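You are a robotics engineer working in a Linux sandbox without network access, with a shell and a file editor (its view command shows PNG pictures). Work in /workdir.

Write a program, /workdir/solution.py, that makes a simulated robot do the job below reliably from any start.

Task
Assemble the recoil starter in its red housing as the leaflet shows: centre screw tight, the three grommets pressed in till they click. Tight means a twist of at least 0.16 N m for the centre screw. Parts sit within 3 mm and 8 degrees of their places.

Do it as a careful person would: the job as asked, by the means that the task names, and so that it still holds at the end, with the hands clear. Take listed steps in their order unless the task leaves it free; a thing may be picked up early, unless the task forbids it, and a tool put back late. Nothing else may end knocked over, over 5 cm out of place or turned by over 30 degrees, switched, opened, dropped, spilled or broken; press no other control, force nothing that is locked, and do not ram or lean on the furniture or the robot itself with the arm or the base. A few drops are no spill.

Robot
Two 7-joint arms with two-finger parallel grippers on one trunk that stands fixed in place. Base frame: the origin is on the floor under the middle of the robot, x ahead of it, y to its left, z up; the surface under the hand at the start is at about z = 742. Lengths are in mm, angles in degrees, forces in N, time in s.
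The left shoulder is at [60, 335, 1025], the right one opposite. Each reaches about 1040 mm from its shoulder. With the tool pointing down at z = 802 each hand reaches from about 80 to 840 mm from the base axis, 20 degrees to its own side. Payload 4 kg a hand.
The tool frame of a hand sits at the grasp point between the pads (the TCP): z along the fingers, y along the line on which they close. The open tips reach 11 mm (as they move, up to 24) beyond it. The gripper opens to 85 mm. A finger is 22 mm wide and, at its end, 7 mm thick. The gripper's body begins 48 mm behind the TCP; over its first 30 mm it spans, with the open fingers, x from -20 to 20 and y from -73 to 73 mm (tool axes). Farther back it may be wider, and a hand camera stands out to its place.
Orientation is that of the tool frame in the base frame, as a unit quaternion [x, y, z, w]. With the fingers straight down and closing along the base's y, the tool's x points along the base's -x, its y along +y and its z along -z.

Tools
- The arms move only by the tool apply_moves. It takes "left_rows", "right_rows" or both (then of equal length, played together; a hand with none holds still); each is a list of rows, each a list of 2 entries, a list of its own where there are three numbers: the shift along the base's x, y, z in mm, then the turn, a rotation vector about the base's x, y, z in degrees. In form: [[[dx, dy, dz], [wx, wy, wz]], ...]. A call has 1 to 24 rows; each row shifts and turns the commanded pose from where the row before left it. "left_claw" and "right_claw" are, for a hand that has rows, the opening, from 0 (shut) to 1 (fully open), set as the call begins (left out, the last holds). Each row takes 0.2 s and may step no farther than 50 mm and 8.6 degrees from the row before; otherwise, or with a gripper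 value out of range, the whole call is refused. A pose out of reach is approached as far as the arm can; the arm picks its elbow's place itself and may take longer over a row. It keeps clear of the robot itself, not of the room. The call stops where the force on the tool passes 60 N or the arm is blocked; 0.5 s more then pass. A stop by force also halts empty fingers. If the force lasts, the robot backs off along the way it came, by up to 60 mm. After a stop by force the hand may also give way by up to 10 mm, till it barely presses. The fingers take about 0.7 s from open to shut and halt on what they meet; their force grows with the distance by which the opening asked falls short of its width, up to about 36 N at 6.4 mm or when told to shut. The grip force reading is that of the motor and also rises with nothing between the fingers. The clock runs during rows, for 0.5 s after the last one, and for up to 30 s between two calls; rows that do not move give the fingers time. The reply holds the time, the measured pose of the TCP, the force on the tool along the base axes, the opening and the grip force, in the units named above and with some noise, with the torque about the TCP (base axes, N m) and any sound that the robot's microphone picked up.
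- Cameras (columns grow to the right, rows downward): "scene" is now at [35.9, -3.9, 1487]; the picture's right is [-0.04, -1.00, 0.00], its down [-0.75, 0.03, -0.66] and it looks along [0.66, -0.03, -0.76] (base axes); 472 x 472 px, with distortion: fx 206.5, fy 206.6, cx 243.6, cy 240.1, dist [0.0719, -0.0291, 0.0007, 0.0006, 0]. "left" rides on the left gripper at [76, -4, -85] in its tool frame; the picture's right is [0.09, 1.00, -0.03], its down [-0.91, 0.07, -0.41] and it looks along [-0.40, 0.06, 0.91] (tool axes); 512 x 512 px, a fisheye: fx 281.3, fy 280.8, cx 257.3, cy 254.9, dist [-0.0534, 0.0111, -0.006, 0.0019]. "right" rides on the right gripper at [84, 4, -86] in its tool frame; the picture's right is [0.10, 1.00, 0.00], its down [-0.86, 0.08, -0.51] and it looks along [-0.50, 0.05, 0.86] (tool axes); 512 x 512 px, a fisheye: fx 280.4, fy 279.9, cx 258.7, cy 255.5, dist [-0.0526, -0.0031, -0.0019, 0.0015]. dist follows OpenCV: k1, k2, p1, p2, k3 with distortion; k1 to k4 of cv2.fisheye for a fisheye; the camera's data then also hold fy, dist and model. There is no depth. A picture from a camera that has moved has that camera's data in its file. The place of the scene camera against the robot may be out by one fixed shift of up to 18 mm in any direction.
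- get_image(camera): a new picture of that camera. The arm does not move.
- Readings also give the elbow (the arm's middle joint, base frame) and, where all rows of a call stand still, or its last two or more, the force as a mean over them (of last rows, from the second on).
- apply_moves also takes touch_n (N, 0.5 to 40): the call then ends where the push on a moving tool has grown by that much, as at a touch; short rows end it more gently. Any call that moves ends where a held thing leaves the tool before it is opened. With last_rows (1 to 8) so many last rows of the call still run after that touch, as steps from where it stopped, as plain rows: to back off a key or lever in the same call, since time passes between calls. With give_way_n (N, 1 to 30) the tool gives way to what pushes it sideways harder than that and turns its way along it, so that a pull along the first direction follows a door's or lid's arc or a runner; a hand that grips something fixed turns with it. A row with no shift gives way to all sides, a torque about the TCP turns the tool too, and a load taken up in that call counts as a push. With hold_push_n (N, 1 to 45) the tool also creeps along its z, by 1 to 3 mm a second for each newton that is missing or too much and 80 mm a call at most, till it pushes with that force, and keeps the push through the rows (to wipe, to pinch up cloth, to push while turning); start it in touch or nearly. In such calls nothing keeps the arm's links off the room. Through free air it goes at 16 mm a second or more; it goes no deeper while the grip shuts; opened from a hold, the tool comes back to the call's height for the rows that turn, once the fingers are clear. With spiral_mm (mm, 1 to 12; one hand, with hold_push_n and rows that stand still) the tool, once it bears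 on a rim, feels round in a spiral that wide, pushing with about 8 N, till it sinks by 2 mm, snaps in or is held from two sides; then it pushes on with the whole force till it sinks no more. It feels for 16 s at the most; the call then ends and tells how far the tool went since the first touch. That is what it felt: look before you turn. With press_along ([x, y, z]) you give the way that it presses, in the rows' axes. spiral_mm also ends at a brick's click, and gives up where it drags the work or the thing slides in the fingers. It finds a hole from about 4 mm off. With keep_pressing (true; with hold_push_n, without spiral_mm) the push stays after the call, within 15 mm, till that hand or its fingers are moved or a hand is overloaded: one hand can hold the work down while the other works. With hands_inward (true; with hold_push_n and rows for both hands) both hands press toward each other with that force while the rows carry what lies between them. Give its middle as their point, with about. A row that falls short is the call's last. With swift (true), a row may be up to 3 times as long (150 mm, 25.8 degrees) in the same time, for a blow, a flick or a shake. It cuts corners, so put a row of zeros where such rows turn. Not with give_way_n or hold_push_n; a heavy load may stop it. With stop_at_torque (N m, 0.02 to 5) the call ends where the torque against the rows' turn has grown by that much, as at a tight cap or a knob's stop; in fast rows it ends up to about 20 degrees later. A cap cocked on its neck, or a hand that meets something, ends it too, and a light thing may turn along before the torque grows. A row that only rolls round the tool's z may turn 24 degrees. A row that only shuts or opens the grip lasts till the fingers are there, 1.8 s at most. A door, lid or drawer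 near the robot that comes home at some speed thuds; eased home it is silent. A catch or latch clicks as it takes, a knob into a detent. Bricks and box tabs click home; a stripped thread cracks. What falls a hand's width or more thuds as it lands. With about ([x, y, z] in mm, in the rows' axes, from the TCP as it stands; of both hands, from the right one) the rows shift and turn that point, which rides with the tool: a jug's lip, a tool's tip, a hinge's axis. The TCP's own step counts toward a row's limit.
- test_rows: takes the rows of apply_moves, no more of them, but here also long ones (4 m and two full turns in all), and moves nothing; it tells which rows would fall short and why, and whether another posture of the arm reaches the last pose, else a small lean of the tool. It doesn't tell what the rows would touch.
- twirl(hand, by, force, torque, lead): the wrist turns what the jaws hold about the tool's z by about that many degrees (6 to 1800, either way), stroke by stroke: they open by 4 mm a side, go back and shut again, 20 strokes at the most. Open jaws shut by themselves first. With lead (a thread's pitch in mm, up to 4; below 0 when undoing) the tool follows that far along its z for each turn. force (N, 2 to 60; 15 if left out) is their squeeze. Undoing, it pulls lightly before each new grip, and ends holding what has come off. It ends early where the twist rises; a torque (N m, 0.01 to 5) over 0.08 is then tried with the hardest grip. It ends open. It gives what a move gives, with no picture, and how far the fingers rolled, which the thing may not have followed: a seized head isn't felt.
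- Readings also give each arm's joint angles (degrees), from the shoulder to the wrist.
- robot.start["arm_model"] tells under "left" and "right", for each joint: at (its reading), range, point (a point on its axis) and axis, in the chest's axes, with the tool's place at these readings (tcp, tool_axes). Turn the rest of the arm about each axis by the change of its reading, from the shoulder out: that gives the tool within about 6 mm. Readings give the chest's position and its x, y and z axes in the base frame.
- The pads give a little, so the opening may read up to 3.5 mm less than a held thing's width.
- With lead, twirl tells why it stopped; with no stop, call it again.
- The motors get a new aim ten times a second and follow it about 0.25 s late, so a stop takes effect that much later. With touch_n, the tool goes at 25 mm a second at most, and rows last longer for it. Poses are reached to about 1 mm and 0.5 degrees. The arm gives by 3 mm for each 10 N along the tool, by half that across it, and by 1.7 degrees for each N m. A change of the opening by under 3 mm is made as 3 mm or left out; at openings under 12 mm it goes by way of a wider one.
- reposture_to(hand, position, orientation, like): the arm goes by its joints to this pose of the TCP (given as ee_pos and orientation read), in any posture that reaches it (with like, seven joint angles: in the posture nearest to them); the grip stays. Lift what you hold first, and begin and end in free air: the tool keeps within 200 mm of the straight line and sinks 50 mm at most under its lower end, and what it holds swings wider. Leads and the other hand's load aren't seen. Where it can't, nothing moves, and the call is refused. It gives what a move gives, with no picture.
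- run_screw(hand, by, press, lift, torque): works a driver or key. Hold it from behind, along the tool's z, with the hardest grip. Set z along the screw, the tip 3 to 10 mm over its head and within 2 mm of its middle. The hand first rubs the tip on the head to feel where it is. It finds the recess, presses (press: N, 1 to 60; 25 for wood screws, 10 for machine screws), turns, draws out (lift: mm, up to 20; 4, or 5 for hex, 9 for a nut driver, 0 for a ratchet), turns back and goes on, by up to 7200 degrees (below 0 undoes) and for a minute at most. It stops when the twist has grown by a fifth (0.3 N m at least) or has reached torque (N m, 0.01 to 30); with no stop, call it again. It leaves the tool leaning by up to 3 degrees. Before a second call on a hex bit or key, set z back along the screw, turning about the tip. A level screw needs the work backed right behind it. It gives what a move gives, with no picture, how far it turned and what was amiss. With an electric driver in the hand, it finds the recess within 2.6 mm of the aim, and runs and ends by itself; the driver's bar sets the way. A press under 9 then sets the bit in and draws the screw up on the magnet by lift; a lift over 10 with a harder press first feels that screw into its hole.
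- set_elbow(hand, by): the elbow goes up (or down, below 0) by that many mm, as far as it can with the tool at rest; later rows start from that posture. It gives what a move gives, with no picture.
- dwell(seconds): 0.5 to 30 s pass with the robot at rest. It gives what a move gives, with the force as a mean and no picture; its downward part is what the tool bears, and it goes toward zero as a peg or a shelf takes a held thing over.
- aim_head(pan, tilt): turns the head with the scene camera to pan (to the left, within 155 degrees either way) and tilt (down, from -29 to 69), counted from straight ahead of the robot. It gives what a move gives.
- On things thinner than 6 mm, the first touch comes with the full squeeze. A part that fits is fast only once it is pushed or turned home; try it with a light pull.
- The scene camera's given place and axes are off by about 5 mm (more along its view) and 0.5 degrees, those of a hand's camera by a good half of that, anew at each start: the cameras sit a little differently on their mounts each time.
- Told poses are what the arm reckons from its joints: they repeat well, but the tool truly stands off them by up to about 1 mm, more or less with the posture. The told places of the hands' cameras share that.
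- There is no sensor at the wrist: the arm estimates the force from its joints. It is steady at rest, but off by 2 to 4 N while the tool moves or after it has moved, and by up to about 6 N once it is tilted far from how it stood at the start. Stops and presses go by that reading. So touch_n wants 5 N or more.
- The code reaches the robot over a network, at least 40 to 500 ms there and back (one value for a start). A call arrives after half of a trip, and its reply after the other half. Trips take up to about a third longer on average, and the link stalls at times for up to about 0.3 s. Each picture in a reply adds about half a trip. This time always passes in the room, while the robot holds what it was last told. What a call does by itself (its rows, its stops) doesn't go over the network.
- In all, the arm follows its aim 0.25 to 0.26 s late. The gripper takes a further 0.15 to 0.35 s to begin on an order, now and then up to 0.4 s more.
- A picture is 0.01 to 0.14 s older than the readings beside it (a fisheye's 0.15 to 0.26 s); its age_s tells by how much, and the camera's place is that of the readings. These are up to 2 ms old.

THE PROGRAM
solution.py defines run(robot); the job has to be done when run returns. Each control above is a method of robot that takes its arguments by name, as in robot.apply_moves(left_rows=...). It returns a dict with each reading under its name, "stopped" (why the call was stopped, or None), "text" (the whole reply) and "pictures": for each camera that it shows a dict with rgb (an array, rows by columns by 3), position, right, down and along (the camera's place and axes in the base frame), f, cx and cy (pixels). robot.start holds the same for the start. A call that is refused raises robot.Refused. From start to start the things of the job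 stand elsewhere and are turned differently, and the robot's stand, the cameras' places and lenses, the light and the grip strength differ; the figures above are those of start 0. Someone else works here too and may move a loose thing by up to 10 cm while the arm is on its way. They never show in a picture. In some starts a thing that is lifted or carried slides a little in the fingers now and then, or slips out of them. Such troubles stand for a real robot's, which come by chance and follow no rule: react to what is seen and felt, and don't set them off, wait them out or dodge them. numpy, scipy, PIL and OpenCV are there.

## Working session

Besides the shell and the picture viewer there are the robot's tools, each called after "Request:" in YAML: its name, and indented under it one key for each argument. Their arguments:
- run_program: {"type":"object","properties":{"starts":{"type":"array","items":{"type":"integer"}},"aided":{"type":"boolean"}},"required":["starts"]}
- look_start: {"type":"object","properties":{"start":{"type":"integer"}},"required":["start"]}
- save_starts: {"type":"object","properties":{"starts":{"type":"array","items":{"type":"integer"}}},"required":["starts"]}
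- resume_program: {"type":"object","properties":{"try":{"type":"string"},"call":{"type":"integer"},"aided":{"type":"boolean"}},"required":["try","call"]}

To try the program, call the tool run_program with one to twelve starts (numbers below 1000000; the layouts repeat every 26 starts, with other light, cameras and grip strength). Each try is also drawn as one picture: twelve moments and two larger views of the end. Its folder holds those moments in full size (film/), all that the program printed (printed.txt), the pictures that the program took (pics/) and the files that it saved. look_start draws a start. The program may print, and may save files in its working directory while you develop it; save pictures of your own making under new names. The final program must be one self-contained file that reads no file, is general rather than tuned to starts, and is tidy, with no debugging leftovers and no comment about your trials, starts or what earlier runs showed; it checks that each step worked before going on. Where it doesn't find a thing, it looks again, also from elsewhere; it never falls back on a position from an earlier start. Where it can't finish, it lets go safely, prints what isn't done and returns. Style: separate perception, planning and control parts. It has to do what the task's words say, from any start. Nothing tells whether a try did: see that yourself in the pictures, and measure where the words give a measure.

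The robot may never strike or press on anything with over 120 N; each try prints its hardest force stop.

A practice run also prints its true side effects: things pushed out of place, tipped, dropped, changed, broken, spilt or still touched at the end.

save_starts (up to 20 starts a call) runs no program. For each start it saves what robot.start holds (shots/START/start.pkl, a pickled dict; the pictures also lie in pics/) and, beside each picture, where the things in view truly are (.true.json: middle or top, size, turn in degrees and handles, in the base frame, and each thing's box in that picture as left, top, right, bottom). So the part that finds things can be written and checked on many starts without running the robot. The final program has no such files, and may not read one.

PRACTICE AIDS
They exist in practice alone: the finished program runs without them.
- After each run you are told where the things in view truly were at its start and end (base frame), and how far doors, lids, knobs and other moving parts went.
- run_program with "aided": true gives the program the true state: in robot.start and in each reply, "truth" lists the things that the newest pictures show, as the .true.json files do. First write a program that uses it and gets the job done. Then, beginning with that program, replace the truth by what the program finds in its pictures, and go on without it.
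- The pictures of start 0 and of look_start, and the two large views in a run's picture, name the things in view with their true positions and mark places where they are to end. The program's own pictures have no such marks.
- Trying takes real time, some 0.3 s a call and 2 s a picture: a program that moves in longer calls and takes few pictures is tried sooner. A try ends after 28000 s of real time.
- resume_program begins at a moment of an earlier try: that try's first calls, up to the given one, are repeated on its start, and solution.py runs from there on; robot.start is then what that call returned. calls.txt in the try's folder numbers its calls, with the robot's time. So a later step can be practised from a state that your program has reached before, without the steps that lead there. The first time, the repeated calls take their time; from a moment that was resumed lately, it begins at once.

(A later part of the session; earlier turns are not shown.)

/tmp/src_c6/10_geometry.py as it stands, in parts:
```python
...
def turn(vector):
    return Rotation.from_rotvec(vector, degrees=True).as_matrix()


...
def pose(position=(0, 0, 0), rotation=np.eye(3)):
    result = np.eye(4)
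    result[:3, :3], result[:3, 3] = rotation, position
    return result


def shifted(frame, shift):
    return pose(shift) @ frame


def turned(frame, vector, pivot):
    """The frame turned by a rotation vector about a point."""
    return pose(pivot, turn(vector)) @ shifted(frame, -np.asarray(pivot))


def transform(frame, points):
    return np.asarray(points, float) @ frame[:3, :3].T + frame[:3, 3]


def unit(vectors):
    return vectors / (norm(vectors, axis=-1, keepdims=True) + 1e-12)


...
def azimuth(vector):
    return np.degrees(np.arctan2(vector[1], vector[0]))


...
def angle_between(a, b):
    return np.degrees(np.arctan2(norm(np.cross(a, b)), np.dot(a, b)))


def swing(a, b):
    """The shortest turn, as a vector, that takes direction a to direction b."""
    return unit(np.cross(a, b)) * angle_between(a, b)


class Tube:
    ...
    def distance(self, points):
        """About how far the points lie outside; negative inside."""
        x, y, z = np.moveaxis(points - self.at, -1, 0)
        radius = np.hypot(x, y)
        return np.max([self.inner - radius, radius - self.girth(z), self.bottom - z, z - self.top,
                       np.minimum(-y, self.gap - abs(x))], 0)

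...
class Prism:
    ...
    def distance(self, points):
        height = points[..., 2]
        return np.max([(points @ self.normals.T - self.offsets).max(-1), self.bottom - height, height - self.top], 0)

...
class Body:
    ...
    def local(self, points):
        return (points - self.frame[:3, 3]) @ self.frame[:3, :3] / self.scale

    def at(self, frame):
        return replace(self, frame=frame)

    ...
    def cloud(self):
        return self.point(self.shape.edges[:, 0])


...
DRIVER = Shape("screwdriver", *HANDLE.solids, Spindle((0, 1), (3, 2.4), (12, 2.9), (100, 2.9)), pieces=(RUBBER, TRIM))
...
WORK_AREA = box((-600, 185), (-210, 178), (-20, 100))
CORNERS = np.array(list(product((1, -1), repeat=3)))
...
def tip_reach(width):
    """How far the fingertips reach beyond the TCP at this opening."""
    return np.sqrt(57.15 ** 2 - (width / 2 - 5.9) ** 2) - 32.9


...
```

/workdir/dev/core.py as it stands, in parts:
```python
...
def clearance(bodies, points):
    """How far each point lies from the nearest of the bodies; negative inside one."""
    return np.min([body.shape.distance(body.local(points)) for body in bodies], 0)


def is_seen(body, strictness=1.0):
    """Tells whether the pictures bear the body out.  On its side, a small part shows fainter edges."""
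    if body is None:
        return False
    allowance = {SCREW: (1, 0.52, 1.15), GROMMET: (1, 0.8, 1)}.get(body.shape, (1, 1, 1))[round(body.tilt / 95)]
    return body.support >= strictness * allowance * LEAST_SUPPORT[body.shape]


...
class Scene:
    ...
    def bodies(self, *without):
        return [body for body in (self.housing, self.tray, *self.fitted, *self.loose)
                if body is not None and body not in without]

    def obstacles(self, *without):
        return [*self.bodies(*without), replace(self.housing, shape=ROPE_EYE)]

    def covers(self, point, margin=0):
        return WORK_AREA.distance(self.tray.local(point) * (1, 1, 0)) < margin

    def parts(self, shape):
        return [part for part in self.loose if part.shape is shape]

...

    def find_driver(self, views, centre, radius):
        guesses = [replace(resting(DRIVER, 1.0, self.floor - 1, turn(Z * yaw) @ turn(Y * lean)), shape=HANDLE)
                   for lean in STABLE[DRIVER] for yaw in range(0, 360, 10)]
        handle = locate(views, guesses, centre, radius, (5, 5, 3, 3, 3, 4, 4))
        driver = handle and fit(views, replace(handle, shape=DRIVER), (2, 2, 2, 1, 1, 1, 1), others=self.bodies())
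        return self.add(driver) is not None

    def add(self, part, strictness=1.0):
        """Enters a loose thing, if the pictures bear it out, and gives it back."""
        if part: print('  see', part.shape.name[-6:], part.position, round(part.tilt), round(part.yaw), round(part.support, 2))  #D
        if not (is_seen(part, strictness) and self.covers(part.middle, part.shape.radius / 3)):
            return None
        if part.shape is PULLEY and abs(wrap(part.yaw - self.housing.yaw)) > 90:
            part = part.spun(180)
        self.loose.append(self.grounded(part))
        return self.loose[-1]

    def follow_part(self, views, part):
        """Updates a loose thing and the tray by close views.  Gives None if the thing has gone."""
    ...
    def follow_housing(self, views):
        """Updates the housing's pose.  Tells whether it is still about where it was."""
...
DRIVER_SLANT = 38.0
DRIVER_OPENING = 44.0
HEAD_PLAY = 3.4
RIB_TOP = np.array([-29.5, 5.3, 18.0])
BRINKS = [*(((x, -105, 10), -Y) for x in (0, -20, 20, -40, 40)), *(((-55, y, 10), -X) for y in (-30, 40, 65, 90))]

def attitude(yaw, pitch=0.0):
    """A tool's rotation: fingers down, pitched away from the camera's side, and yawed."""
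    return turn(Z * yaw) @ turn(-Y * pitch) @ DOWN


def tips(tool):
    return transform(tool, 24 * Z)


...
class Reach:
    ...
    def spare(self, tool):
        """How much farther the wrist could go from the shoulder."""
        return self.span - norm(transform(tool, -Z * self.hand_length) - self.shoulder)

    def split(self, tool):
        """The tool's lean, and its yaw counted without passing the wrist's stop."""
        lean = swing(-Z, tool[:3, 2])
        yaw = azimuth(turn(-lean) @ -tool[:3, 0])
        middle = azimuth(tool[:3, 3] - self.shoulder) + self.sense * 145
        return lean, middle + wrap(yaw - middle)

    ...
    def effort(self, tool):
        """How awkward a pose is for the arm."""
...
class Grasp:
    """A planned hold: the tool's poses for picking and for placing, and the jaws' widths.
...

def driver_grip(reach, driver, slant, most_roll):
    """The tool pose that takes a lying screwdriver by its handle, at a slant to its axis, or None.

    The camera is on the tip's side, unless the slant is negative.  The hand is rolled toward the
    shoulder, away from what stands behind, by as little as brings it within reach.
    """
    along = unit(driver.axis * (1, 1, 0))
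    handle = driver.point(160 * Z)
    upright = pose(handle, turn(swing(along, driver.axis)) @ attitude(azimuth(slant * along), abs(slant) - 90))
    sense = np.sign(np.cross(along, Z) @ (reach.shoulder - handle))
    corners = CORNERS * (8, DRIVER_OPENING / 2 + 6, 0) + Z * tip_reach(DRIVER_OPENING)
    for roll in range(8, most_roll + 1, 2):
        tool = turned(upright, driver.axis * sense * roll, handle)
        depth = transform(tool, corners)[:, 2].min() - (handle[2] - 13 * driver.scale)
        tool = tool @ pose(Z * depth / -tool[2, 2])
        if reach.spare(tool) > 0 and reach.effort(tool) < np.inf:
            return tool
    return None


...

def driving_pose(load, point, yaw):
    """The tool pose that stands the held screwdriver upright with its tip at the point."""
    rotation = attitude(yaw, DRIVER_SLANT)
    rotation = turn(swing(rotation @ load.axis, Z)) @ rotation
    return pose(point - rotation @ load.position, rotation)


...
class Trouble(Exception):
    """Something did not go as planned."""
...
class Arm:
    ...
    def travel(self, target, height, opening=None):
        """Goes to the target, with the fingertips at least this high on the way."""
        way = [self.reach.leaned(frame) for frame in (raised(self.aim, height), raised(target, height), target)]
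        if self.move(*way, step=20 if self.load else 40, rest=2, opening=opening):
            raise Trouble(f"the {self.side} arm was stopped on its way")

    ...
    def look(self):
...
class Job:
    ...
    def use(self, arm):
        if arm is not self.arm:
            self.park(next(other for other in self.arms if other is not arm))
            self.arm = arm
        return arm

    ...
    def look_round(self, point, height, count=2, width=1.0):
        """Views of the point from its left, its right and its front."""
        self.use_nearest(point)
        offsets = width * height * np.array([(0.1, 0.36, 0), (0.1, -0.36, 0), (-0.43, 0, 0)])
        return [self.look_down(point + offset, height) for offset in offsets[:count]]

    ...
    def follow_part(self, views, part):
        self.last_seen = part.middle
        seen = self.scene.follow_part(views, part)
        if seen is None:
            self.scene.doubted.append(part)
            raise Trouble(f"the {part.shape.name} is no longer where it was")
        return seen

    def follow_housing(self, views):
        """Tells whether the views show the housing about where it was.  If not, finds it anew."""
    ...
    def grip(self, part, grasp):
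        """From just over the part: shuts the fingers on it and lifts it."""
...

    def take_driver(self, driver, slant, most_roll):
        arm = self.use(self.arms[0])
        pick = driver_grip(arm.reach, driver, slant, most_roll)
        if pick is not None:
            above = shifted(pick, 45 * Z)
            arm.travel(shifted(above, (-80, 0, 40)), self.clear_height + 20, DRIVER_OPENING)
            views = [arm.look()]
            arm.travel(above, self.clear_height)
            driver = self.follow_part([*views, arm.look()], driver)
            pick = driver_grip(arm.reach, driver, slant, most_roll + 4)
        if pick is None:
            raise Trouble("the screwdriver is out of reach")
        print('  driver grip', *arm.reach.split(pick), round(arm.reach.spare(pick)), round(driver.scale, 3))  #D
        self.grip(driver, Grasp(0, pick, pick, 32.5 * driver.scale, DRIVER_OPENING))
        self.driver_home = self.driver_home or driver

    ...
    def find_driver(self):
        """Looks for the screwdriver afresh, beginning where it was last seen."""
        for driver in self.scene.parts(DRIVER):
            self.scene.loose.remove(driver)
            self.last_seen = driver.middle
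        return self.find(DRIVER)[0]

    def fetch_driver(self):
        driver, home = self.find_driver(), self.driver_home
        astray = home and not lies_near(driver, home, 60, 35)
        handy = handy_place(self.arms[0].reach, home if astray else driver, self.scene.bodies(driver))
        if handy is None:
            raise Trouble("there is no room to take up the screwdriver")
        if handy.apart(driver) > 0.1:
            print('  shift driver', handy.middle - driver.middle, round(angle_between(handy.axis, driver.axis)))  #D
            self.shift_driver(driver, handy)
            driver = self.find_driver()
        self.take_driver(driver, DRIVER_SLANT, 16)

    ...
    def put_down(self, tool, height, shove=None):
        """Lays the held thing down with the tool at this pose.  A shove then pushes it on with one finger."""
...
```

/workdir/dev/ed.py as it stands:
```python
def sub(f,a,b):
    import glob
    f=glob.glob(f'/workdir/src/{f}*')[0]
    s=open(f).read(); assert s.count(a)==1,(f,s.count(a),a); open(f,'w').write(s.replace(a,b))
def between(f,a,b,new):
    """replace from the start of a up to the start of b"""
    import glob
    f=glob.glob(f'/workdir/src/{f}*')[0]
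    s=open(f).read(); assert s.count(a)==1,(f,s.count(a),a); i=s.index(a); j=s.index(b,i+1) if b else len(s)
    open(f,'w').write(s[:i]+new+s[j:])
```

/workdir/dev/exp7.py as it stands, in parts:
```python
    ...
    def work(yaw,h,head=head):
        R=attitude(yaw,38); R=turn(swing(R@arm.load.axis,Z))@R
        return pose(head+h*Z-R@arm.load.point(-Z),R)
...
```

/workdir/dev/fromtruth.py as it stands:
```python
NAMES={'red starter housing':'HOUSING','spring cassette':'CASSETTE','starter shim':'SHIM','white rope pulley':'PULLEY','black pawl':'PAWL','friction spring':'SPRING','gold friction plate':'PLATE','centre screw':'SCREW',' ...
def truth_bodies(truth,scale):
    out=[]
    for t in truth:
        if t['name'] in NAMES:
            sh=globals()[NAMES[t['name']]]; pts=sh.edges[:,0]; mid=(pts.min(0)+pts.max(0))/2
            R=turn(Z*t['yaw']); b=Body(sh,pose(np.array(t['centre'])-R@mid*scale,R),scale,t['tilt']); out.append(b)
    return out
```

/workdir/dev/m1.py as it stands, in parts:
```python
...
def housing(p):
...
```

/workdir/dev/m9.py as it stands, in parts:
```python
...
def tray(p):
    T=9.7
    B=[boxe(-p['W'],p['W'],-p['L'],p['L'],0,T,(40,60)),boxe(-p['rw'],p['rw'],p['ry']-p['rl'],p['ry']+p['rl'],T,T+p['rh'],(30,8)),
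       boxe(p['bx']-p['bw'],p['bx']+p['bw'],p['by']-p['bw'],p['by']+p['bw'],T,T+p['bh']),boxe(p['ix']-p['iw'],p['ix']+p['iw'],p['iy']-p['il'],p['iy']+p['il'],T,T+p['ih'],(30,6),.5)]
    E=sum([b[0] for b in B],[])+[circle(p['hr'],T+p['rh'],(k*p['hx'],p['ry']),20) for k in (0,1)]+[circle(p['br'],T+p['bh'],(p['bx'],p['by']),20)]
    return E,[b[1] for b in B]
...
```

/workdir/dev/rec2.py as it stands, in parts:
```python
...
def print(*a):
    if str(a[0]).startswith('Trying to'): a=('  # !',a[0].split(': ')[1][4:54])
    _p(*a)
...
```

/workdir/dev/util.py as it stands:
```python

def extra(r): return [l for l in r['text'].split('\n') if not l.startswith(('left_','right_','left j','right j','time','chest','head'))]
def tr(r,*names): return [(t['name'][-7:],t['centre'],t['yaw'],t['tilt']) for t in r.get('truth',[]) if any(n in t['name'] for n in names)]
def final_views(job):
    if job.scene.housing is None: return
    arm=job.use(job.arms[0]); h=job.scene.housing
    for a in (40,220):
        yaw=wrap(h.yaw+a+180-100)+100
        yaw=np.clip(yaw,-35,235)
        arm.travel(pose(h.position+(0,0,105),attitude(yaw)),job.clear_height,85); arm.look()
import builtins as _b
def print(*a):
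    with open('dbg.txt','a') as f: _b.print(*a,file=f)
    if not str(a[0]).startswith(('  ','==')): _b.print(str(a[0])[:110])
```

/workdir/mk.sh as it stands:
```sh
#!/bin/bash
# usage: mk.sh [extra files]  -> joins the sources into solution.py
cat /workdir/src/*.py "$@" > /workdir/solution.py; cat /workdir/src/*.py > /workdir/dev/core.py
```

```bash
cd /workdir && cp -r src /tmp/src_c7 && cat > /tmp/e1.py <<'EOF'
from ed import *
sub('25','''        if not (is_seen(part, strictness) and self.covers(part.middle, part.shape.radius / 3)):''',
'''        if not (is_seen(part, strictness) and self.covers(part.middle, np.ptp(part.cloud, axis=0).max() / 6)):''')
sub('30','''DRIVER_OPENING = 44.0
''','')
between('30','def driver_grip(','def driving_pose(','''@dataclass(frozen=True)
class Hold:
    """A place to hold the screwdriver, this far from its tip."""
    along: float
    width: float
    opening: float

    def room(self, scene, driver):
        """The gap beside the open jaws, up to what a finger needs; less wherever a grip has failed."""
        points = driver.point(np.outer(self.along + np.array([0, -11, 11]), Z))
        gap = min(clearance(scene.obstacles(*scene.parts(DRIVER)), points).min(),
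                  38 - WORK_AREA.distance(scene.tray.local(points[0]) * (1, 1, 0) + 40 * Z))
        failures = sum(norm(tips(pick) - points[0]) < 30 for pick in scene.failed_picks)
        return min(gap - self.opening / 2, FINGER_ROOM) - 8 * failures


BY_HANDLE, BY_SHAFT = Hold(160, 32.5, 44), Hold(82, 5.8, 13)


def driver_grip(reach, driver, slant, most_roll, hold=BY_HANDLE):
    """The tool pose that takes a lying screwdriver at a slant to its axis, or None.

    The camera is on the tip's side, unless the slant is negative.  The hand is rolled toward the
    shoulder, away from what stands behind, by as little as brings it within reach.
    """
    along, point = unit(driver.axis * (1, 1, 0)), driver.point(hold.along * Z)
    upright = pose(point, turn(swing(along, driver.axis)) @ attitude(azimuth(slant * along), abs(slant) - 90))
    sense = np.sign(np.cross(along, Z) @ (reach.shoulder - point))
    corners = CORNERS * (8, hold.opening / 2 + 6, 0) + Z * tip_reach(hold.opening)
    level = point[2] - min(13, hold.width) * driver.scale
    for roll in range(8, most_roll + 1, 2):
        tool = turned(upright, driver.axis * sense * roll, point)
        tool = tool @ pose(Z * (transform(tool, corners)[:, 2].min() - level) / -tool[2, 2])
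        if reach.spare(tool) > 0 and reach.effort(tool) < np.inf:
            return tool
    return None


def lies_near(driver, other, distance, angle):
    return norm(driver.middle - other.middle) < distance and angle_between(driver.axis, other.axis) < angle


def handy_place(reach, scene, driver):
    """The nearest pose on the bench, no farther back, in which the screwdriver can be taken for work."""
    def rear(body):
        return body.cloud[:, 0].max()

    moves = product(range(0, 121, 8), (0, -40, 40), range(-180, 180, 5))
    for pull, aside, spin in sorted(moves, key=lambda m: max(np.hypot(m[0], m[1]) / 50, abs(m[2]) / 30)):
        moved = driver.at(turned(driver.frame, spin * Z, driver.middle)).moved((-pull, aside, 0))
        gaps = clearance(scene.bodies(*scene.parts(DRIVER)), moved.point(np.outer(np.arange(0, 201, 10), Z)))
        if (rear(moved) <= max(rear(driver), 740) and gaps.min() > 4 and gaps[13:].min() > 36
                and BY_HANDLE.room(scene, moved) > FINGER_ROOM - 3
                and driver_grip(reach, moved, DRIVER_SLANT, 12) is not None):
            return moved
    return None


''')
sub('30','HEAD_PLAY = 3.4\n','HEAD_PLAY = 3.4\nFINGER_ROOM = 13.5\n')
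between('50','    def take_driver(','    def find_driver(','''    def take_driver(self, driver, slant, most_roll, hold=BY_HANDLE):
        arm = self.use(self.arms[0])
        pick = driver_grip(arm.reach, driver, slant, most_roll, hold)
        if pick is not None:
            above = shifted(pick, 45 * Z)
            arm.travel(shifted(above, (-80, 0, 40)), self.clear_height + 20, BY_HANDLE.opening)
            views = [arm.look()]
            arm.travel(above, self.clear_height)
            driver = self.follow_part([*views, arm.look()], driver)
            pick = driver_grip(arm.reach, driver, slant, most_roll + 4, hold)
        if pick is None:
            raise Trouble("the screwdriver is out of reach")
        print('  driver grip', *arm.reach.split(pick), round(arm.reach.spare(pick)), round(driver.scale, 3), hold.along)  #D
        self.grip(driver, Grasp(0, pick, pick, hold.width * driver.scale, hold.opening))
        self.driver_home = self.driver_home or driver

    def shift_driver(self, driver, target):
        """Takes the screwdriver from above, where the arm reaches farthest, and lays it at the target."""
        reach = self.arms[0].reach
        holds = sorted((BY_HANDLE, BY_SHAFT), key=lambda hold: -hold.room(self.scene, driver))
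        for hold, side in product(holds, (1, -1)):
            slant = 82 * side * (1 if hold is BY_HANDLE else -1)
            place = driver_grip(reach, target, slant, 32, hold)
            if place is not None and driver_grip(reach, driver, slant, 28, hold) is not None:
                self.take_driver(driver, slant, 28, hold)
                return self.put_down(place, 0 if lies_near(driver, target, 50, 35) else self.scene.floor + 110)
        raise Trouble("the screwdriver is out of reach")

''')
sub('50','''        driver, home = self.find_driver(), self.driver_home
        astray = home and not lies_near(driver, home, 60, 35)
        handy = handy_place(self.arms[0].reach, home if astray else driver, self.scene.bodies(driver))
''','''        if self.failures:
            self.follow_housing(self.look_round(self.scene.housing.position, 130))
        driver, home = self.find_driver(), self.driver_home
        astray = home and not lies_near(driver, home, 60, 35)
        handy = handy_place(self.arms[0].reach, self.scene, home if astray else driver)
''')
EOF
./py /tmp/e1.py; cat dev/ed.py; sed -n 1,140p src/10_geometry.py
```

```text
def sub(f,a,b):
    import glob
    f=glob.glob(f'/workdir/src/{f}*')[0]
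    s=open(f).read(); assert s.count(a)==1,(f,s.count(a),a); open(f,'w').write(s.replace(a,b))
def between(f,a,b,new):
    """replace from the start of a up to the start of b"""
    import glob
    f=glob.glob(f'/workdir/src/{f}*')[0]
    s=open(f).read(); assert s.count(a)==1,(f,s.count(a),a); i=s.index(a); j=s.index(b,i+1) if b else len(s)
    open(f,'w').write(s[:i]+new+s[j:])
"""Assemble the recoil starter in its red housing.

Lengths are in mm, angles in degrees and forces in N.  A pose is a 4 x 4 matrix
that takes a thing's own frame to the robot's base frame.
"""
from dataclasses import dataclass, replace
from functools import cached_property, lru_cache
from itertools import product

import cv2
import numpy as np
from numpy.lib.stride_tricks import sliding_window_view
from numpy.linalg import inv, norm
from scipy.spatial.transform import Rotation

# =============================================================================
# Geometry
# =============================================================================

X, Y, Z = np.eye(3)


def turn(vector):
    return Rotation.from_rotvec(vector, degrees=True).as_matrix()


def turn_vector(rotation):
    return Rotation.from_matrix(rotation[:3, :3]).as_rotvec(degrees=True)


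def pose(position=(0, 0, 0), rotation=np.eye(3)):
    result = np.eye(4)
    result[:3, :3], result[:3, 3] = rotation, position
    return result


def shifted(frame, shift):
    return pose(shift) @ frame


def turned(frame, vector, pivot):
    """The frame turned by a rotation vector about a point."""
    return pose(pivot, turn(vector)) @ shifted(frame, -np.asarray(pivot))


def transform(frame, points):
    return np.asarray(points, float) @ frame[:3, :3].T + frame[:3, 3]


def unit(vectors):
    return vectors / (norm(vectors, axis=-1, keepdims=True) + 1e-12)


def bearing(angle):
    angle = np.radians(angle)
    return np.stack([np.cos(angle), np.sin(angle), np.zeros_like(angle)], -1)


def azimuth(vector):
    return np.degrees(np.arctan2(vector[1], vector[0]))


def wrap(angle, period=360):
    return (angle + period / 2) % period - period / 2


def angle_between(a, b):
    return np.degrees(np.arctan2(norm(np.cross(a, b)), np.dot(a, b)))


def swing(a, b):
    """The shortest turn, as a vector, that takes direction a to direction b."""
    return unit(np.cross(a, b)) * angle_between(a, b)


class Tube:
    """An upright cylinder or ring; a gap cuts the ring open on its -y side."""

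    def __init__(self, inner, outer, bottom, top, at=(0, 0), bevel=0.0, gap=0.0):
        self.inner, self.outer, self.bottom, self.top = inner, outer, bottom, top
        self.at, self.bevel, self.gap = np.array([at[0], at[1], 0.0]), bevel, gap

    def girth(self, height):
        return self.outer

    def distance(self, points):
        """About how far the points lie outside; negative inside."""
        x, y, z = np.moveaxis(points - self.at, -1, 0)
        radius = np.hypot(x, y)
        return np.max([self.inner - radius, radius - self.girth(z), self.bottom - z, z - self.top,
                       np.minimum(-y, self.gap - abs(x))], 0)

    def blocks(self, points, rays):
        near, far = slab(points, rays, self.bottom, self.top)
        start, along = (points - self.at)[:, :2], rays[:, :2]
        closest = np.clip(-(start * along).sum(1) / ((along ** 2).sum(1) + 1e-12), near, far)
        least, first, last = (norm(start + t[:, None] * along, axis=1) for t in (closest, near, far))
        outer = self.girth(points[:, 2] + closest * rays[:, 2])
        return (near < far) & (least < outer - 0.05) & (np.maximum(first, last) > self.inner + 0.05)

    def edges(self):
        """Yields points, tangents, the normals of the two faces that meet, and the bevel."""
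        for height, up in ((self.top, 1), (self.bottom, -1)):
            for radius, side, bevel in ((self.girth(height), 1, self.bevel), (self.inner, -1, 0)):
                if radius > 0:
                    count = int(np.clip(radius * 5, 16, 96))
                    angles = (np.arange(count) + 0.5) * 360 / count
                    yield (self.at + radius * bearing(angles) + height * Z, bearing(angles + 90),
                           side * bearing(angles), up * Z, bevel)

    def flanks(self, eye):
        """The two lines that bound the cylinder as seen from the eye."""
        distance = norm((eye - self.at)[:2])
        heights = np.arange(self.bottom + 1.5, self.top - 1, 1.2)
        if distance < self.outer + 0.25 * abs(eye[2] - self.top):
            return np.zeros((0, 3))
        radii = np.broadcast_to(self.girth(heights), heights.shape)
        angles = azimuth(eye - self.at) + np.outer((1, -1), np.degrees(np.arccos(radii / distance)))
        return (self.at + radii[:, None] * bearing(angles) + heights[:, None] * Z).reshape(-1, 3)


class Spindle(Tube):
    """An upright solid of revolution, given by pairs of height and radius."""

    def __init__(self, *profile):
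        self.heights, self.radii = np.transpose(profile)
        super().__init__(0, self.radii.max(), self.heights[0], self.heights[-1])

    def girth(self, height):
        return np.interp(height, self.heights, self.radii)


class Prism:
    """An upright convex prism, with its corners counter-clockwise."""

    def __init__(self, corners, bottom, top, bevel=0.0):
        self.corners = np.array([(x, y, 0.0) for x, y in corners])
        self.bottom, self.top, self.bevel = bottom, top, bevel
        self.sides = np.roll(self.corners, -1, 0) - self.corners
        self.normals = unit(np.cross(self.sides, Z))
```

```bash
cd /workdir && cat > /tmp/e1.py <<'EOF'
from ed import *
sub('50','''        for hold, side in product(holds, (1, -1)):
            slant = 82 * side * (1 if hold is BY_HANDLE else -1)
''','''        for hold, slant in product(holds, (82, -82)):
''')
EOF
./py /tmp/e1.py; ./mk.sh dev/util.py dev/rec2.py dev/dbg.py; python -m py_compile solution.py; grep -n DRIVER_OPENING solution.py; cat dev/h2.sh dev/dbg.py
```

```text
#!/bin/bash
for r in "$@"; do echo; echo "#### $r"; grep "^  #" /workdir/runs/$r/dbg.txt | cut -c5- | sed 's/\. / /g; s/\.\]/]/; s/\.0,/,/g; s/  */ /g; s/, /,/g; s/\[ /[/; s/ tilt / t/; s/ true /\//; s/ cost / c/; s/ lean / l/; s/DIRECT/Dir/; s/TOPPLE/Top/; s/centre //; s/fingers //; s/ driver / /; s/screwdriver/drv/' | tr '\n' ';' | sed 's/;drop/\ndrop/g'; done

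# ---- development wrapper ----
import pickle as _pk, json as _js
class _Rec:
    def __init__(s,robot): s._r=robot; s.start=robot.start; s.Refused=robot.Refused; s.log=[('start',{},robot.start)]
    def __getattr__(s,n):
        f=getattr(s._r,n)
        def g(**kw):
            r=f(**kw); s.log.append((n,kw,r)); return r
        return g
_run=run
def run(robot):
    rec=_Rec(robot); np.set_printoptions(precision=1,suppress=True,linewidth=200,legacy='1.25')
    try: _run(rec)
    except Exception as e:
        import traceback; open('dbg.txt','a').write(traceback.format_exc()); print('CRASH '+repr(e))
    finally:
        for n,kw,r in rec.log:
            for p in r.get('pictures',{}).values():
                if 'rgb' in p: p['png']=cv2.imencode('.png',p.pop('rgb'))[1]
        _pk.dump(rec.log,open('log.pkl','wb'))
```

Request:
run_program:
  starts: [28,26]
  aided: true

```text
start 28: the program ran to its end; ended at 306 s after 158 calls; force stops 0; side effects: none; picture: runs/041_start28/film.png
truly, at the start (base frame, mm): red starter housing middle [578.0, -19.0, 760.0], turned -71.0 degrees; spring cassette middle [466.0, 165.0, 743.0], turned -63.0 degrees; starter shim middle [598.0, -140.0, 756.0], turned -94.0 degrees; white rope pulley middle [645.0, 183.0, 750.0], turned -89.0 degrees; black pawl middle [663.0, -120.0, 751.0], turned 7.0 degrees; black pawl middle [634.0, -118.0, 751.0], turned -4.0 degrees; friction spring middle [578.0, -185.0, 751.0], turned -103.0 degrees; gold friction plate middle [474.0, 255.0, 742.0], turned -79.0 degrees; centre screw middle [640.0, -213.0, 755.0], turned -77.0 degrees; rubber grommet middle [526.0, -118.0, 756.0], turned -94.0 degrees; rubber grommet middle [503.0, -138.0, 755.0], turned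 -100.0 degrees; rubber grommet middle [494.0, -198.0, 755.0], turned -76.0 degrees; orange ring nut middle [531.0, -347.0, 748.0], turned -38.0 degrees; iron impeller middle [478.0, -498.0, 750.0], turned -72.0 degrees; red neck ring middle [568.0, -478.0, 741.0]; grey hose tail middle [678.0, -474.0, 759.0], turned -140.0 degrees
truly, at the end (base frame, mm): red starter housing middle [495.0, 20.0, 760.0], turned -70.0 degrees; spring cassette middle [466.0, 165.0, 743.0], turned -63.0 degrees; starter shim middle [598.0, -140.0, 756.0], turned -94.0 degrees; white rope pulley middle [645.0, 183.0, 750.0], turned -89.0 degrees; black pawl middle [663.0, -120.0, 751.0], turned 7.0 degrees; black pawl middle [634.0, -118.0, 751.0], turned -4.0 degrees; friction spring middle [578.0, -185.0, 751.0], turned -103.0 degrees; gold friction plate middle [474.0, 255.0, 742.0], turned -79.0 degrees; centre screw middle [640.0, -213.0, 755.0], turned -77.0 degrees; rubber grommet middle [526.0, -118.0, 756.0], turned -94.0 degrees; rubber grommet middle [503.0, -138.0, 755.0], turned -100.0 degrees; rubber grommet middle [494.0, -198.0, 755.0], turned -76.0 degrees; cross screwdriver middle [795.0, -21.0, 750.0], turned -94.0 degrees; recoil starter leaflet middle [919.0, 54.0, 874.0], turned -96.0 degrees; orange ring nut middle [531.0, -347.0, 748.0], turned -38.0 degrees; iron impeller middle [478.0, -498.0, 750.0], turned -72.0 degrees

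start 26: the program ran to its end; ended at 500 s after 272 calls; force stops 0; side effects: none; picture: runs/041_start26/film.png
truly, at the start (base frame, mm): red starter housing middle [659.0, 16.0, 765.0], turned -87.0 degrees; spring cassette middle [525.0, 104.0, 748.0], turned -54.0 degrees; starter shim middle [629.0, -131.0, 758.0], turned -102.0 degrees; white rope pulley middle [697.0, 169.0, 755.0], turned -102.0 degrees; black pawl middle [710.0, -136.0, 756.0], turned -3.0 degrees; black pawl middle [673.0, -134.0, 756.0], turned 10.0 degrees; friction spring middle [615.0, -186.0, 756.0], turned -74.0 degrees; gold friction plate middle [526.0, 281.0, 747.0], turned -88.0 degrees; centre screw middle [708.0, -164.0, 760.0], turned -84.0 degrees; rubber grommet middle [558.0, -101.0, 761.0], turned -96.0 degrees; rubber grommet middle [535.0, -151.0, 761.0], turned -94.0 degrees; rubber grommet middle [550.0, -177.0, 761.0], turned -96.0 degrees; cross screwdriver middle [777.0, 30.0, 758.0], turned -113.0 degrees; scrap tray middle [772.0, 374.0, 756.0], turned -146.0 degrees; new filter middle [558.0, 516.0, 768.0], turned -61.0 degrees; orange ring nut middle [625.0, -392.0, 753.0], turned -39.0 degrees
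truly, at the end (base frame, mm): red starter housing middle [654.0, 16.0, 765.0], turned -87.0 degrees; spring cassette middle [525.0, 104.0, 748.0], turned -54.0 degrees; starter shim middle [629.0, -131.0, 758.0], turned -102.0 degrees; white rope pulley middle [697.0, 169.0, 755.0], turned -102.0 degrees; black pawl middle [710.0, -136.0, 756.0], turned -3.0 degrees; black pawl middle [673.0, -134.0, 756.0], turned 10.0 degrees; friction spring middle [615.0, -186.0, 756.0], turned -74.0 degrees; gold friction plate middle [526.0, 281.0, 747.0], turned -88.0 degrees; centre screw middle [708.0, -164.0, 760.0], turned -84.0 degrees; rubber grommet middle [558.0, -101.0, 761.0], turned -96.0 degrees; rubber grommet middle [535.0, -151.0, 761.0], turned -94.0 degrees; rubber grommet middle [550.0, -177.0, 761.0], turned -96.0 degrees; cross screwdriver middle [775.0, 29.0, 750.0], turned -115.0 degrees; recoil starter leaflet middle [945.0, 8.0, 869.0], turned -93.0 degrees; iron impeller middle [529.0, -487.0, 755.0], turned -116.0 degrees; orange ring nut middle [625.0, -392.0, 753.0], turned -39.0 degrees
```

```bash
cd /workdir; ./dev/h2.sh 041_start28 041_start26 2>&1 | cut -c1-900; grep -v "^  #" runs/041_start28/dbg.txt | tail -n +18 | cut -c1-130 | head -50
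```

```text
#### 041_start28
29 [770 -13 749] -95 86 0.65/(770,-13,753,-95,0) ty 176;-> True
drop 0;53 [785 -35 743] -100 83 0.69/(787,-35,750,-99,79) ty 199;78 [769 -37 749] -96 86 0.66/(774,-37,750,-93,79) ty 178;-> True
drop 1;100 [726 -81 751] -127 88 0.58/(724,-80,755,-131,65) ty 168;123 [769 -13 749] -94 84 0.67/(766,-13,752,-98,65) ty 173;-> True
drop 2;159 [790 -21 748] -96 85 0.63/(795,-21,750,-94,79) ty 198;back True;
#### 041_start26
29 [775 29 755] -114 87 0.63/(777,30,758,-113,0) ty 150;54 [766 27 754] -100 86 0.71/(765,28,758,-100,0) ty 127;-> True
drop 0;74 [800 3 754] -115 86 0.71/(800,5,750,-114,157) ty 179;99 [791 4 754] -96 86 0.74/(790,5,750,-95,157) ty 149;-> True
drop 1;119 [760 -30 757] -120 88 0.73/(755,-26,757,-124,101) ty 149;143 [770 27 753] -98 85 0.7/(763,29,754,-102,101) ty 129;! met something over the drv.;165 [769 28 755] -97 84 0.72/(763,29,754,-102,101) ty 127;! drv is no longer where it was.;182 [769 28 755] -97 84 0.75/(763,29,754,-102,101) ty 128;206 [768 -17 754] -96 85 0.71/(763,-15,754,-101,101) ty 130;-> True
drop 2;228 [810 -48 754] -112 86 0.58/(808,-46,750,-113,173) ty 190;! missed the drv.;249 [811 -49 754] -105 86 0.63/(811,-47,750,-105,173) ty 184;273 [776 28 755] -114 86 0.69/(775,29,750,-115,173) ty 152;back True;
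  driver grip [-48.1  -1.    0. ] 80.50094765340778 8 0.988 160
  down False [ 0.2  0.2 -0.1]
  width 1.0
  load [ 0.4  2.3 -0.3] [-0.7  0.8  0.6] 0.71 33.1
== fetch 46
  see driver [ 767.3 -132.9  731.9] 83 84 0.69
  shift driver [-16.  -0.   0.] 5
  see driver [ 761.8 -130.4  749.9] 91 -119 0.47
  driver grip [-12.7 -13.3   0. ] 75.36870136270417 3 0.999 82
  down False [ 0.5 -0.4  0.2]
  width -0.3
  load [-0.7  0.1  5.2] [-0.1 -2.5  0.3] 0.21 5.5
  see driver [ 759.4 -134.8  739.4] 86 82 0.66
  see driver [ 760.4 -134.3  738.2] 84 81 0.68
  driver grip [-46.4  -1.4   0. ] 80.74778870092851 9 0.988 160
  down False [-0.   0.   0.2]
  width -3.3
  load [ 2.3  0.2 -1.3] [ 0.2  2.  -0.1] 0.64 28.8
== fetch 93
  see driver [ 667.4 -158.7  746.6] 88 51 0.58
  shift driver [43.1 68.  -2.4] 32
  see driver [ 667.  -159.1  747.5] 88 88 0.57
  driver grip [-14.3  -9.    0. ] 51.14505269630405 7 0.973 160
  down False [-0.1  0.3  0. ]
  width 0.3
  load [ 0.7 -0.3 -2.3] [ 0.   0.8 -0.1] 0.58 31.9
  see driver [ 762.2 -110.4  736.7] 84 87 0.67
  see driver [ 760.2 -110.5  740.1] 84 111 0.74
  driver grip [-46.9  -1.5   0. ] 80.87876398753127 12 0.983 160
  down False [-0.3 -0.1  0.4]
  width 0.9
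  load [-0.3  0.6 -0.1] [-0.2 -0.   0.2] 0.7 32.9
== back 140
  see driver [ 798.  -132.5  716.9] 83 88 0.48
  see driver [ 611.2 -140.2  719.6] 74 159 0.08
  see driver [ 779.6 -119.6  738.9] 85 86 0.63
  driver off [21.  -7.6 -0.1] 0.9910164261272789
```

```bash
cd /workdir && grep -v "^  #" runs/041_start26/dbg.txt | awk '/== fetch 11/{f=1} f' | cut -c1-130 | head -48; cat dev/off.py | grep -n "^def " 
```

```text
== fetch 112
  see driver [ 707.4 -120.2  752.8] 88 70 0.73
  shift driver [10.7 59.7 -2.1] 23
  see driver [ 706.6 -118.6  753.7] 89 90 0.54
  driver grip [-13.9 -10.1   0. ] 57.47663850551578 4 1.042 160
  down False [0.3 0.4 0.3]
  width -3.1
  load [-0.2  0.5  1.2] [-0.  -0.2  0.3] 0.5 30.8
  see driver [755.3 -74.9 742.6] 85 82 0.7
  see driver [755.  -74.5 740.3] 87 103 0.49
  driver grip [-50.2  -0.9   0. ] 75.39276666362692 3 1.036 160
  down True [0.1 0.6 9.4]
== fetch 154
  housing [-3.9  0.   0.6] 0.7 0.76
  see driver [755.5 -74.1 743.6] 84 83 0.72
  shift driver [  0. -40.   0.] 0
  see driver [756.7 -72.1 751.3] 89 53 0.31
== fetch 171
  housing [-0.1  0.2 -0.3] 0.0 0.75
  see driver [756.1 -73.6 742.9] 84 83 0.75
  shift driver [  0. -40.   0.] 0
  see driver [758.3 -69.8 744.9] 86 89 0.5
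  driver grip [-5.  -9.3  0. ] 81.2361970519407 0 1.029 82
  down False [-0.1  0.1  0. ]
  width -0.4
  load [1.2 0.3 4.3] [-0.  -2.   0.1] 0.25 5.6
  see driver [ 757.  -118.4  744.6] 85 82 0.71
  see driver [ 757.9 -115.1  740.4] 81 80 0.52
  driver grip [-44.  -1.   0.] 79.88439893565412 8 1.028 160
  down False [-0.4  0.1 -0.2]
  width -3.4
  load [-1.2 -0.8  1.2] [ 0.6 -0.5 -0.5] 0.5 30.0
== back 221
  see driver [ 771.2 -144.1  746. ] 86 64 0.58
  driver off [ 31.  -77.1  -0.7] 1.1088988616904332
  see driver [ 770.2 -142.7  754.8] 89 113 0.48
  driver grip [-15.2 -17.3   0. ] 65.46266150801985 2 1.04 82
  down False [ 0.3  0.  -0.2]
  width -6.0
== back 242
  see driver [ 785.2 -148.5  747.6] 86 68 0.63
  driver off [ 32.3 -78.   -0.6] 8.395652274770097
  see driver [ 787.8 -147.8  745.3] 85 36 0.63
  driver grip [ -8.8 -20.2   0. ] 73.00296733138751 9 1.033 160
  down False [ 0.3 -0.1 -0.1]
  width 0.9
  load [ 0.  -0.3 -0.9] [-0.   0.8  0. ] 0.33 34.5
  see driver [733.8 -67.  746.9] 86 64 0.69
5:def toolof(r,side): return pose(r[side+'_ee_pos'],Rotation.from_quat(r[side+'_orientation']).as_matrix())
6:def mkview(p,last,side,corr=np.eye(4)):
12:def pkview(f,corr=np.eye(4)):
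17:def draw(v,bodies,sc=2,others=(),crop=None,label=None,size=None):
33:def save(name,ims,cols):
38:def runviews(run,calib=True):
51:def plane(v,body,origin,u,w,half,res):
58:def survey_scene(run):
69:def cleanviews(run,widths={}):
81:def scene_from(vs):
```

```bash
cd /workdir && sed -n 1,68p dev/off.py
```

```text
import pickle,sys,time,cv2,numpy as np
sys.path.insert(0,'/workdir/dev')
from core import *
np.set_printoptions(precision=2,suppress=True,linewidth=200)
def toolof(r,side): return pose(r[side+'_ee_pos'],Rotation.from_quat(r[side+'_orientation']).as_matrix())
def mkview(p,last,side,corr=np.eye(4)):
    if 'rgb' not in p: p['rgb']=cv2.imdecode(p['png'],1)
    axes=np.array([p['right'],p['down'],p['along']],float).T
    told=pose(p['position'],Rotation.from_matrix(axes).as_matrix()); tool=toolof(last,side)
    v=View(p,tool@corr@inv(tool)@told,tool,last[side+'_width']); v.side=side
    return v
def pkview(f,corr=np.eye(4)):
    d=pickle.load(open(f,'rb')); side,p=list(d['pictures'].items())[0]
    if isinstance(corr,dict): corr=corr[side]
    v=mkview(p,d['last'],side,corr); v.truth=d.get('truth'); return v
COL=[(0,255,0),(255,0,255),(0,255,255),(255,255,0),(0,128,255),(255,128,0)]
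def draw(v,bodies,sc=2,others=(),crop=None,label=None,size=None):
    """crop: (centre point, half px)"""
    im=v.rgb; o=np.zeros(2)
    if crop is not None:
        c=np.round(v.project(np.asarray(crop[0],float))).astype(int); h=crop[1]
        big=np.pad(im,((600,600),(600,600),(0,0))); c=np.clip(c,-100,600)
        im=big[c[1]-h+600:c[1]+h+600,c[0]-h+600:c[0]+h+600]; o=c-h
        if size: sc=size/(2*h)
    im=cv2.resize(im,None,fx=sc,fy=sc,interpolation=cv2.INTER_CUBIC)
    for i,b in enumerate(bodies):
        _,px,n=v.outline(b,[x for x in others if x is not b])
        for p in px:
            q=((p-o+.5)*sc-.5); cv2.circle(im,(int(round(q[0])),int(round(q[1]))),1 if sc>1.9 else 0,COL[i%6],-1)
    im=np.ascontiguousarray(im[::-1,::-1])
    if label: cv2.putText(im,label,(4,14),0,.45,(0,0,0),3); cv2.putText(im,label,(4,14),0,.45,(255,255,0),1)
    return im
def save(name,ims,cols):
    ims=list(ims); cols=min(cols,len(ims))
    while len(ims)%cols: ims.append(ims[0]*0)
    cv2.imwrite(name,np.vstack([np.hstack(ims[i:i+cols]) for i in range(0,len(ims),cols)])[:,:,::-1])
exec(open('/workdir/dev/fromtruth.py').read())
def runviews(run,calib=True):
    log=pickle.load(open(f'/workdir/runs/{run}/log.pkl','rb')); last=log[0][2]; raw=[]
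    for i,(n,kw,r) in enumerate(log):
        if 'left_ee_pos' in r: last=r
        if n=='get_image' and kw['camera']!='scene': raw.append((i,r['pictures'][kw['camera']],last,kw['camera'],r.get('truth')))
    corr={}
    for s in ('left','right'):
        vs=[mkview(*x[1:4]) for x in raw if x[3]==s][:3]
        corr[s]=inv(pad_error(vs)) if vs and calib else np.eye(4)
    V={}
    for i,p,l,s,t in raw:
        V[i]=mkview(p,l,s,corr[s]); V[i].truth=t; V[i].last=l
    return V,log
def plane(v,body,origin,u,w,half,res):
    g=np.arange(-half,half+1e-6,res); A,Bb=np.meshgrid(g,-g)
    P=body.point(np.array(origin)+A[...,None]*np.array(u)+Bb[...,None]*np.array(w))
    im=cv2.remap(v.rgb,v.project(P).astype(np.float32),None,cv2.INTER_CUBIC)
    for a in np.arange(-(half//5)*5,half+.1,5):
        for b in np.arange(-(half//5)*5,half+.1,5): cv2.circle(im,(int(round((a+half)/res)),int(round((b+half)/res))),1+(a==0==b),(0,255,255),-1)
    return im
def survey_scene(run):
    import core,re
    V,log=runviews(run); txt=open(f'/workdir/runs/{run}/dbg.txt').read()
    marks=[(m[0],int(m[1])) for m in re.findall(r'== (.*) (\d+)',txt)]
    k0=max([k for n,k in marks if 'find the' in n],default=0); vs=[V[i] for i in V if i>k0][:9]
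    p=getattr(core,'print',print); core.print=lambda *a:None
    sc=Scene(); sc.find_housing(vs[:6]); sc.find_tray(vs[3:6])
    for s in (PULLEY,CASSETTE,PLATE): sc.find_laid_out(vs[:3],s,sc.housing.position+180*Y,330)
    for s in (*[GROMMET]*3,PAWL,PAWL,SHIM,SPRING,SCREW): sc.find_laid_out(vs[6:],s,sc.tray.position,130)
    sc.record,sc.surveyed=vs,list(sc.loose); core.print=p
    return sc,V,log,marks
```

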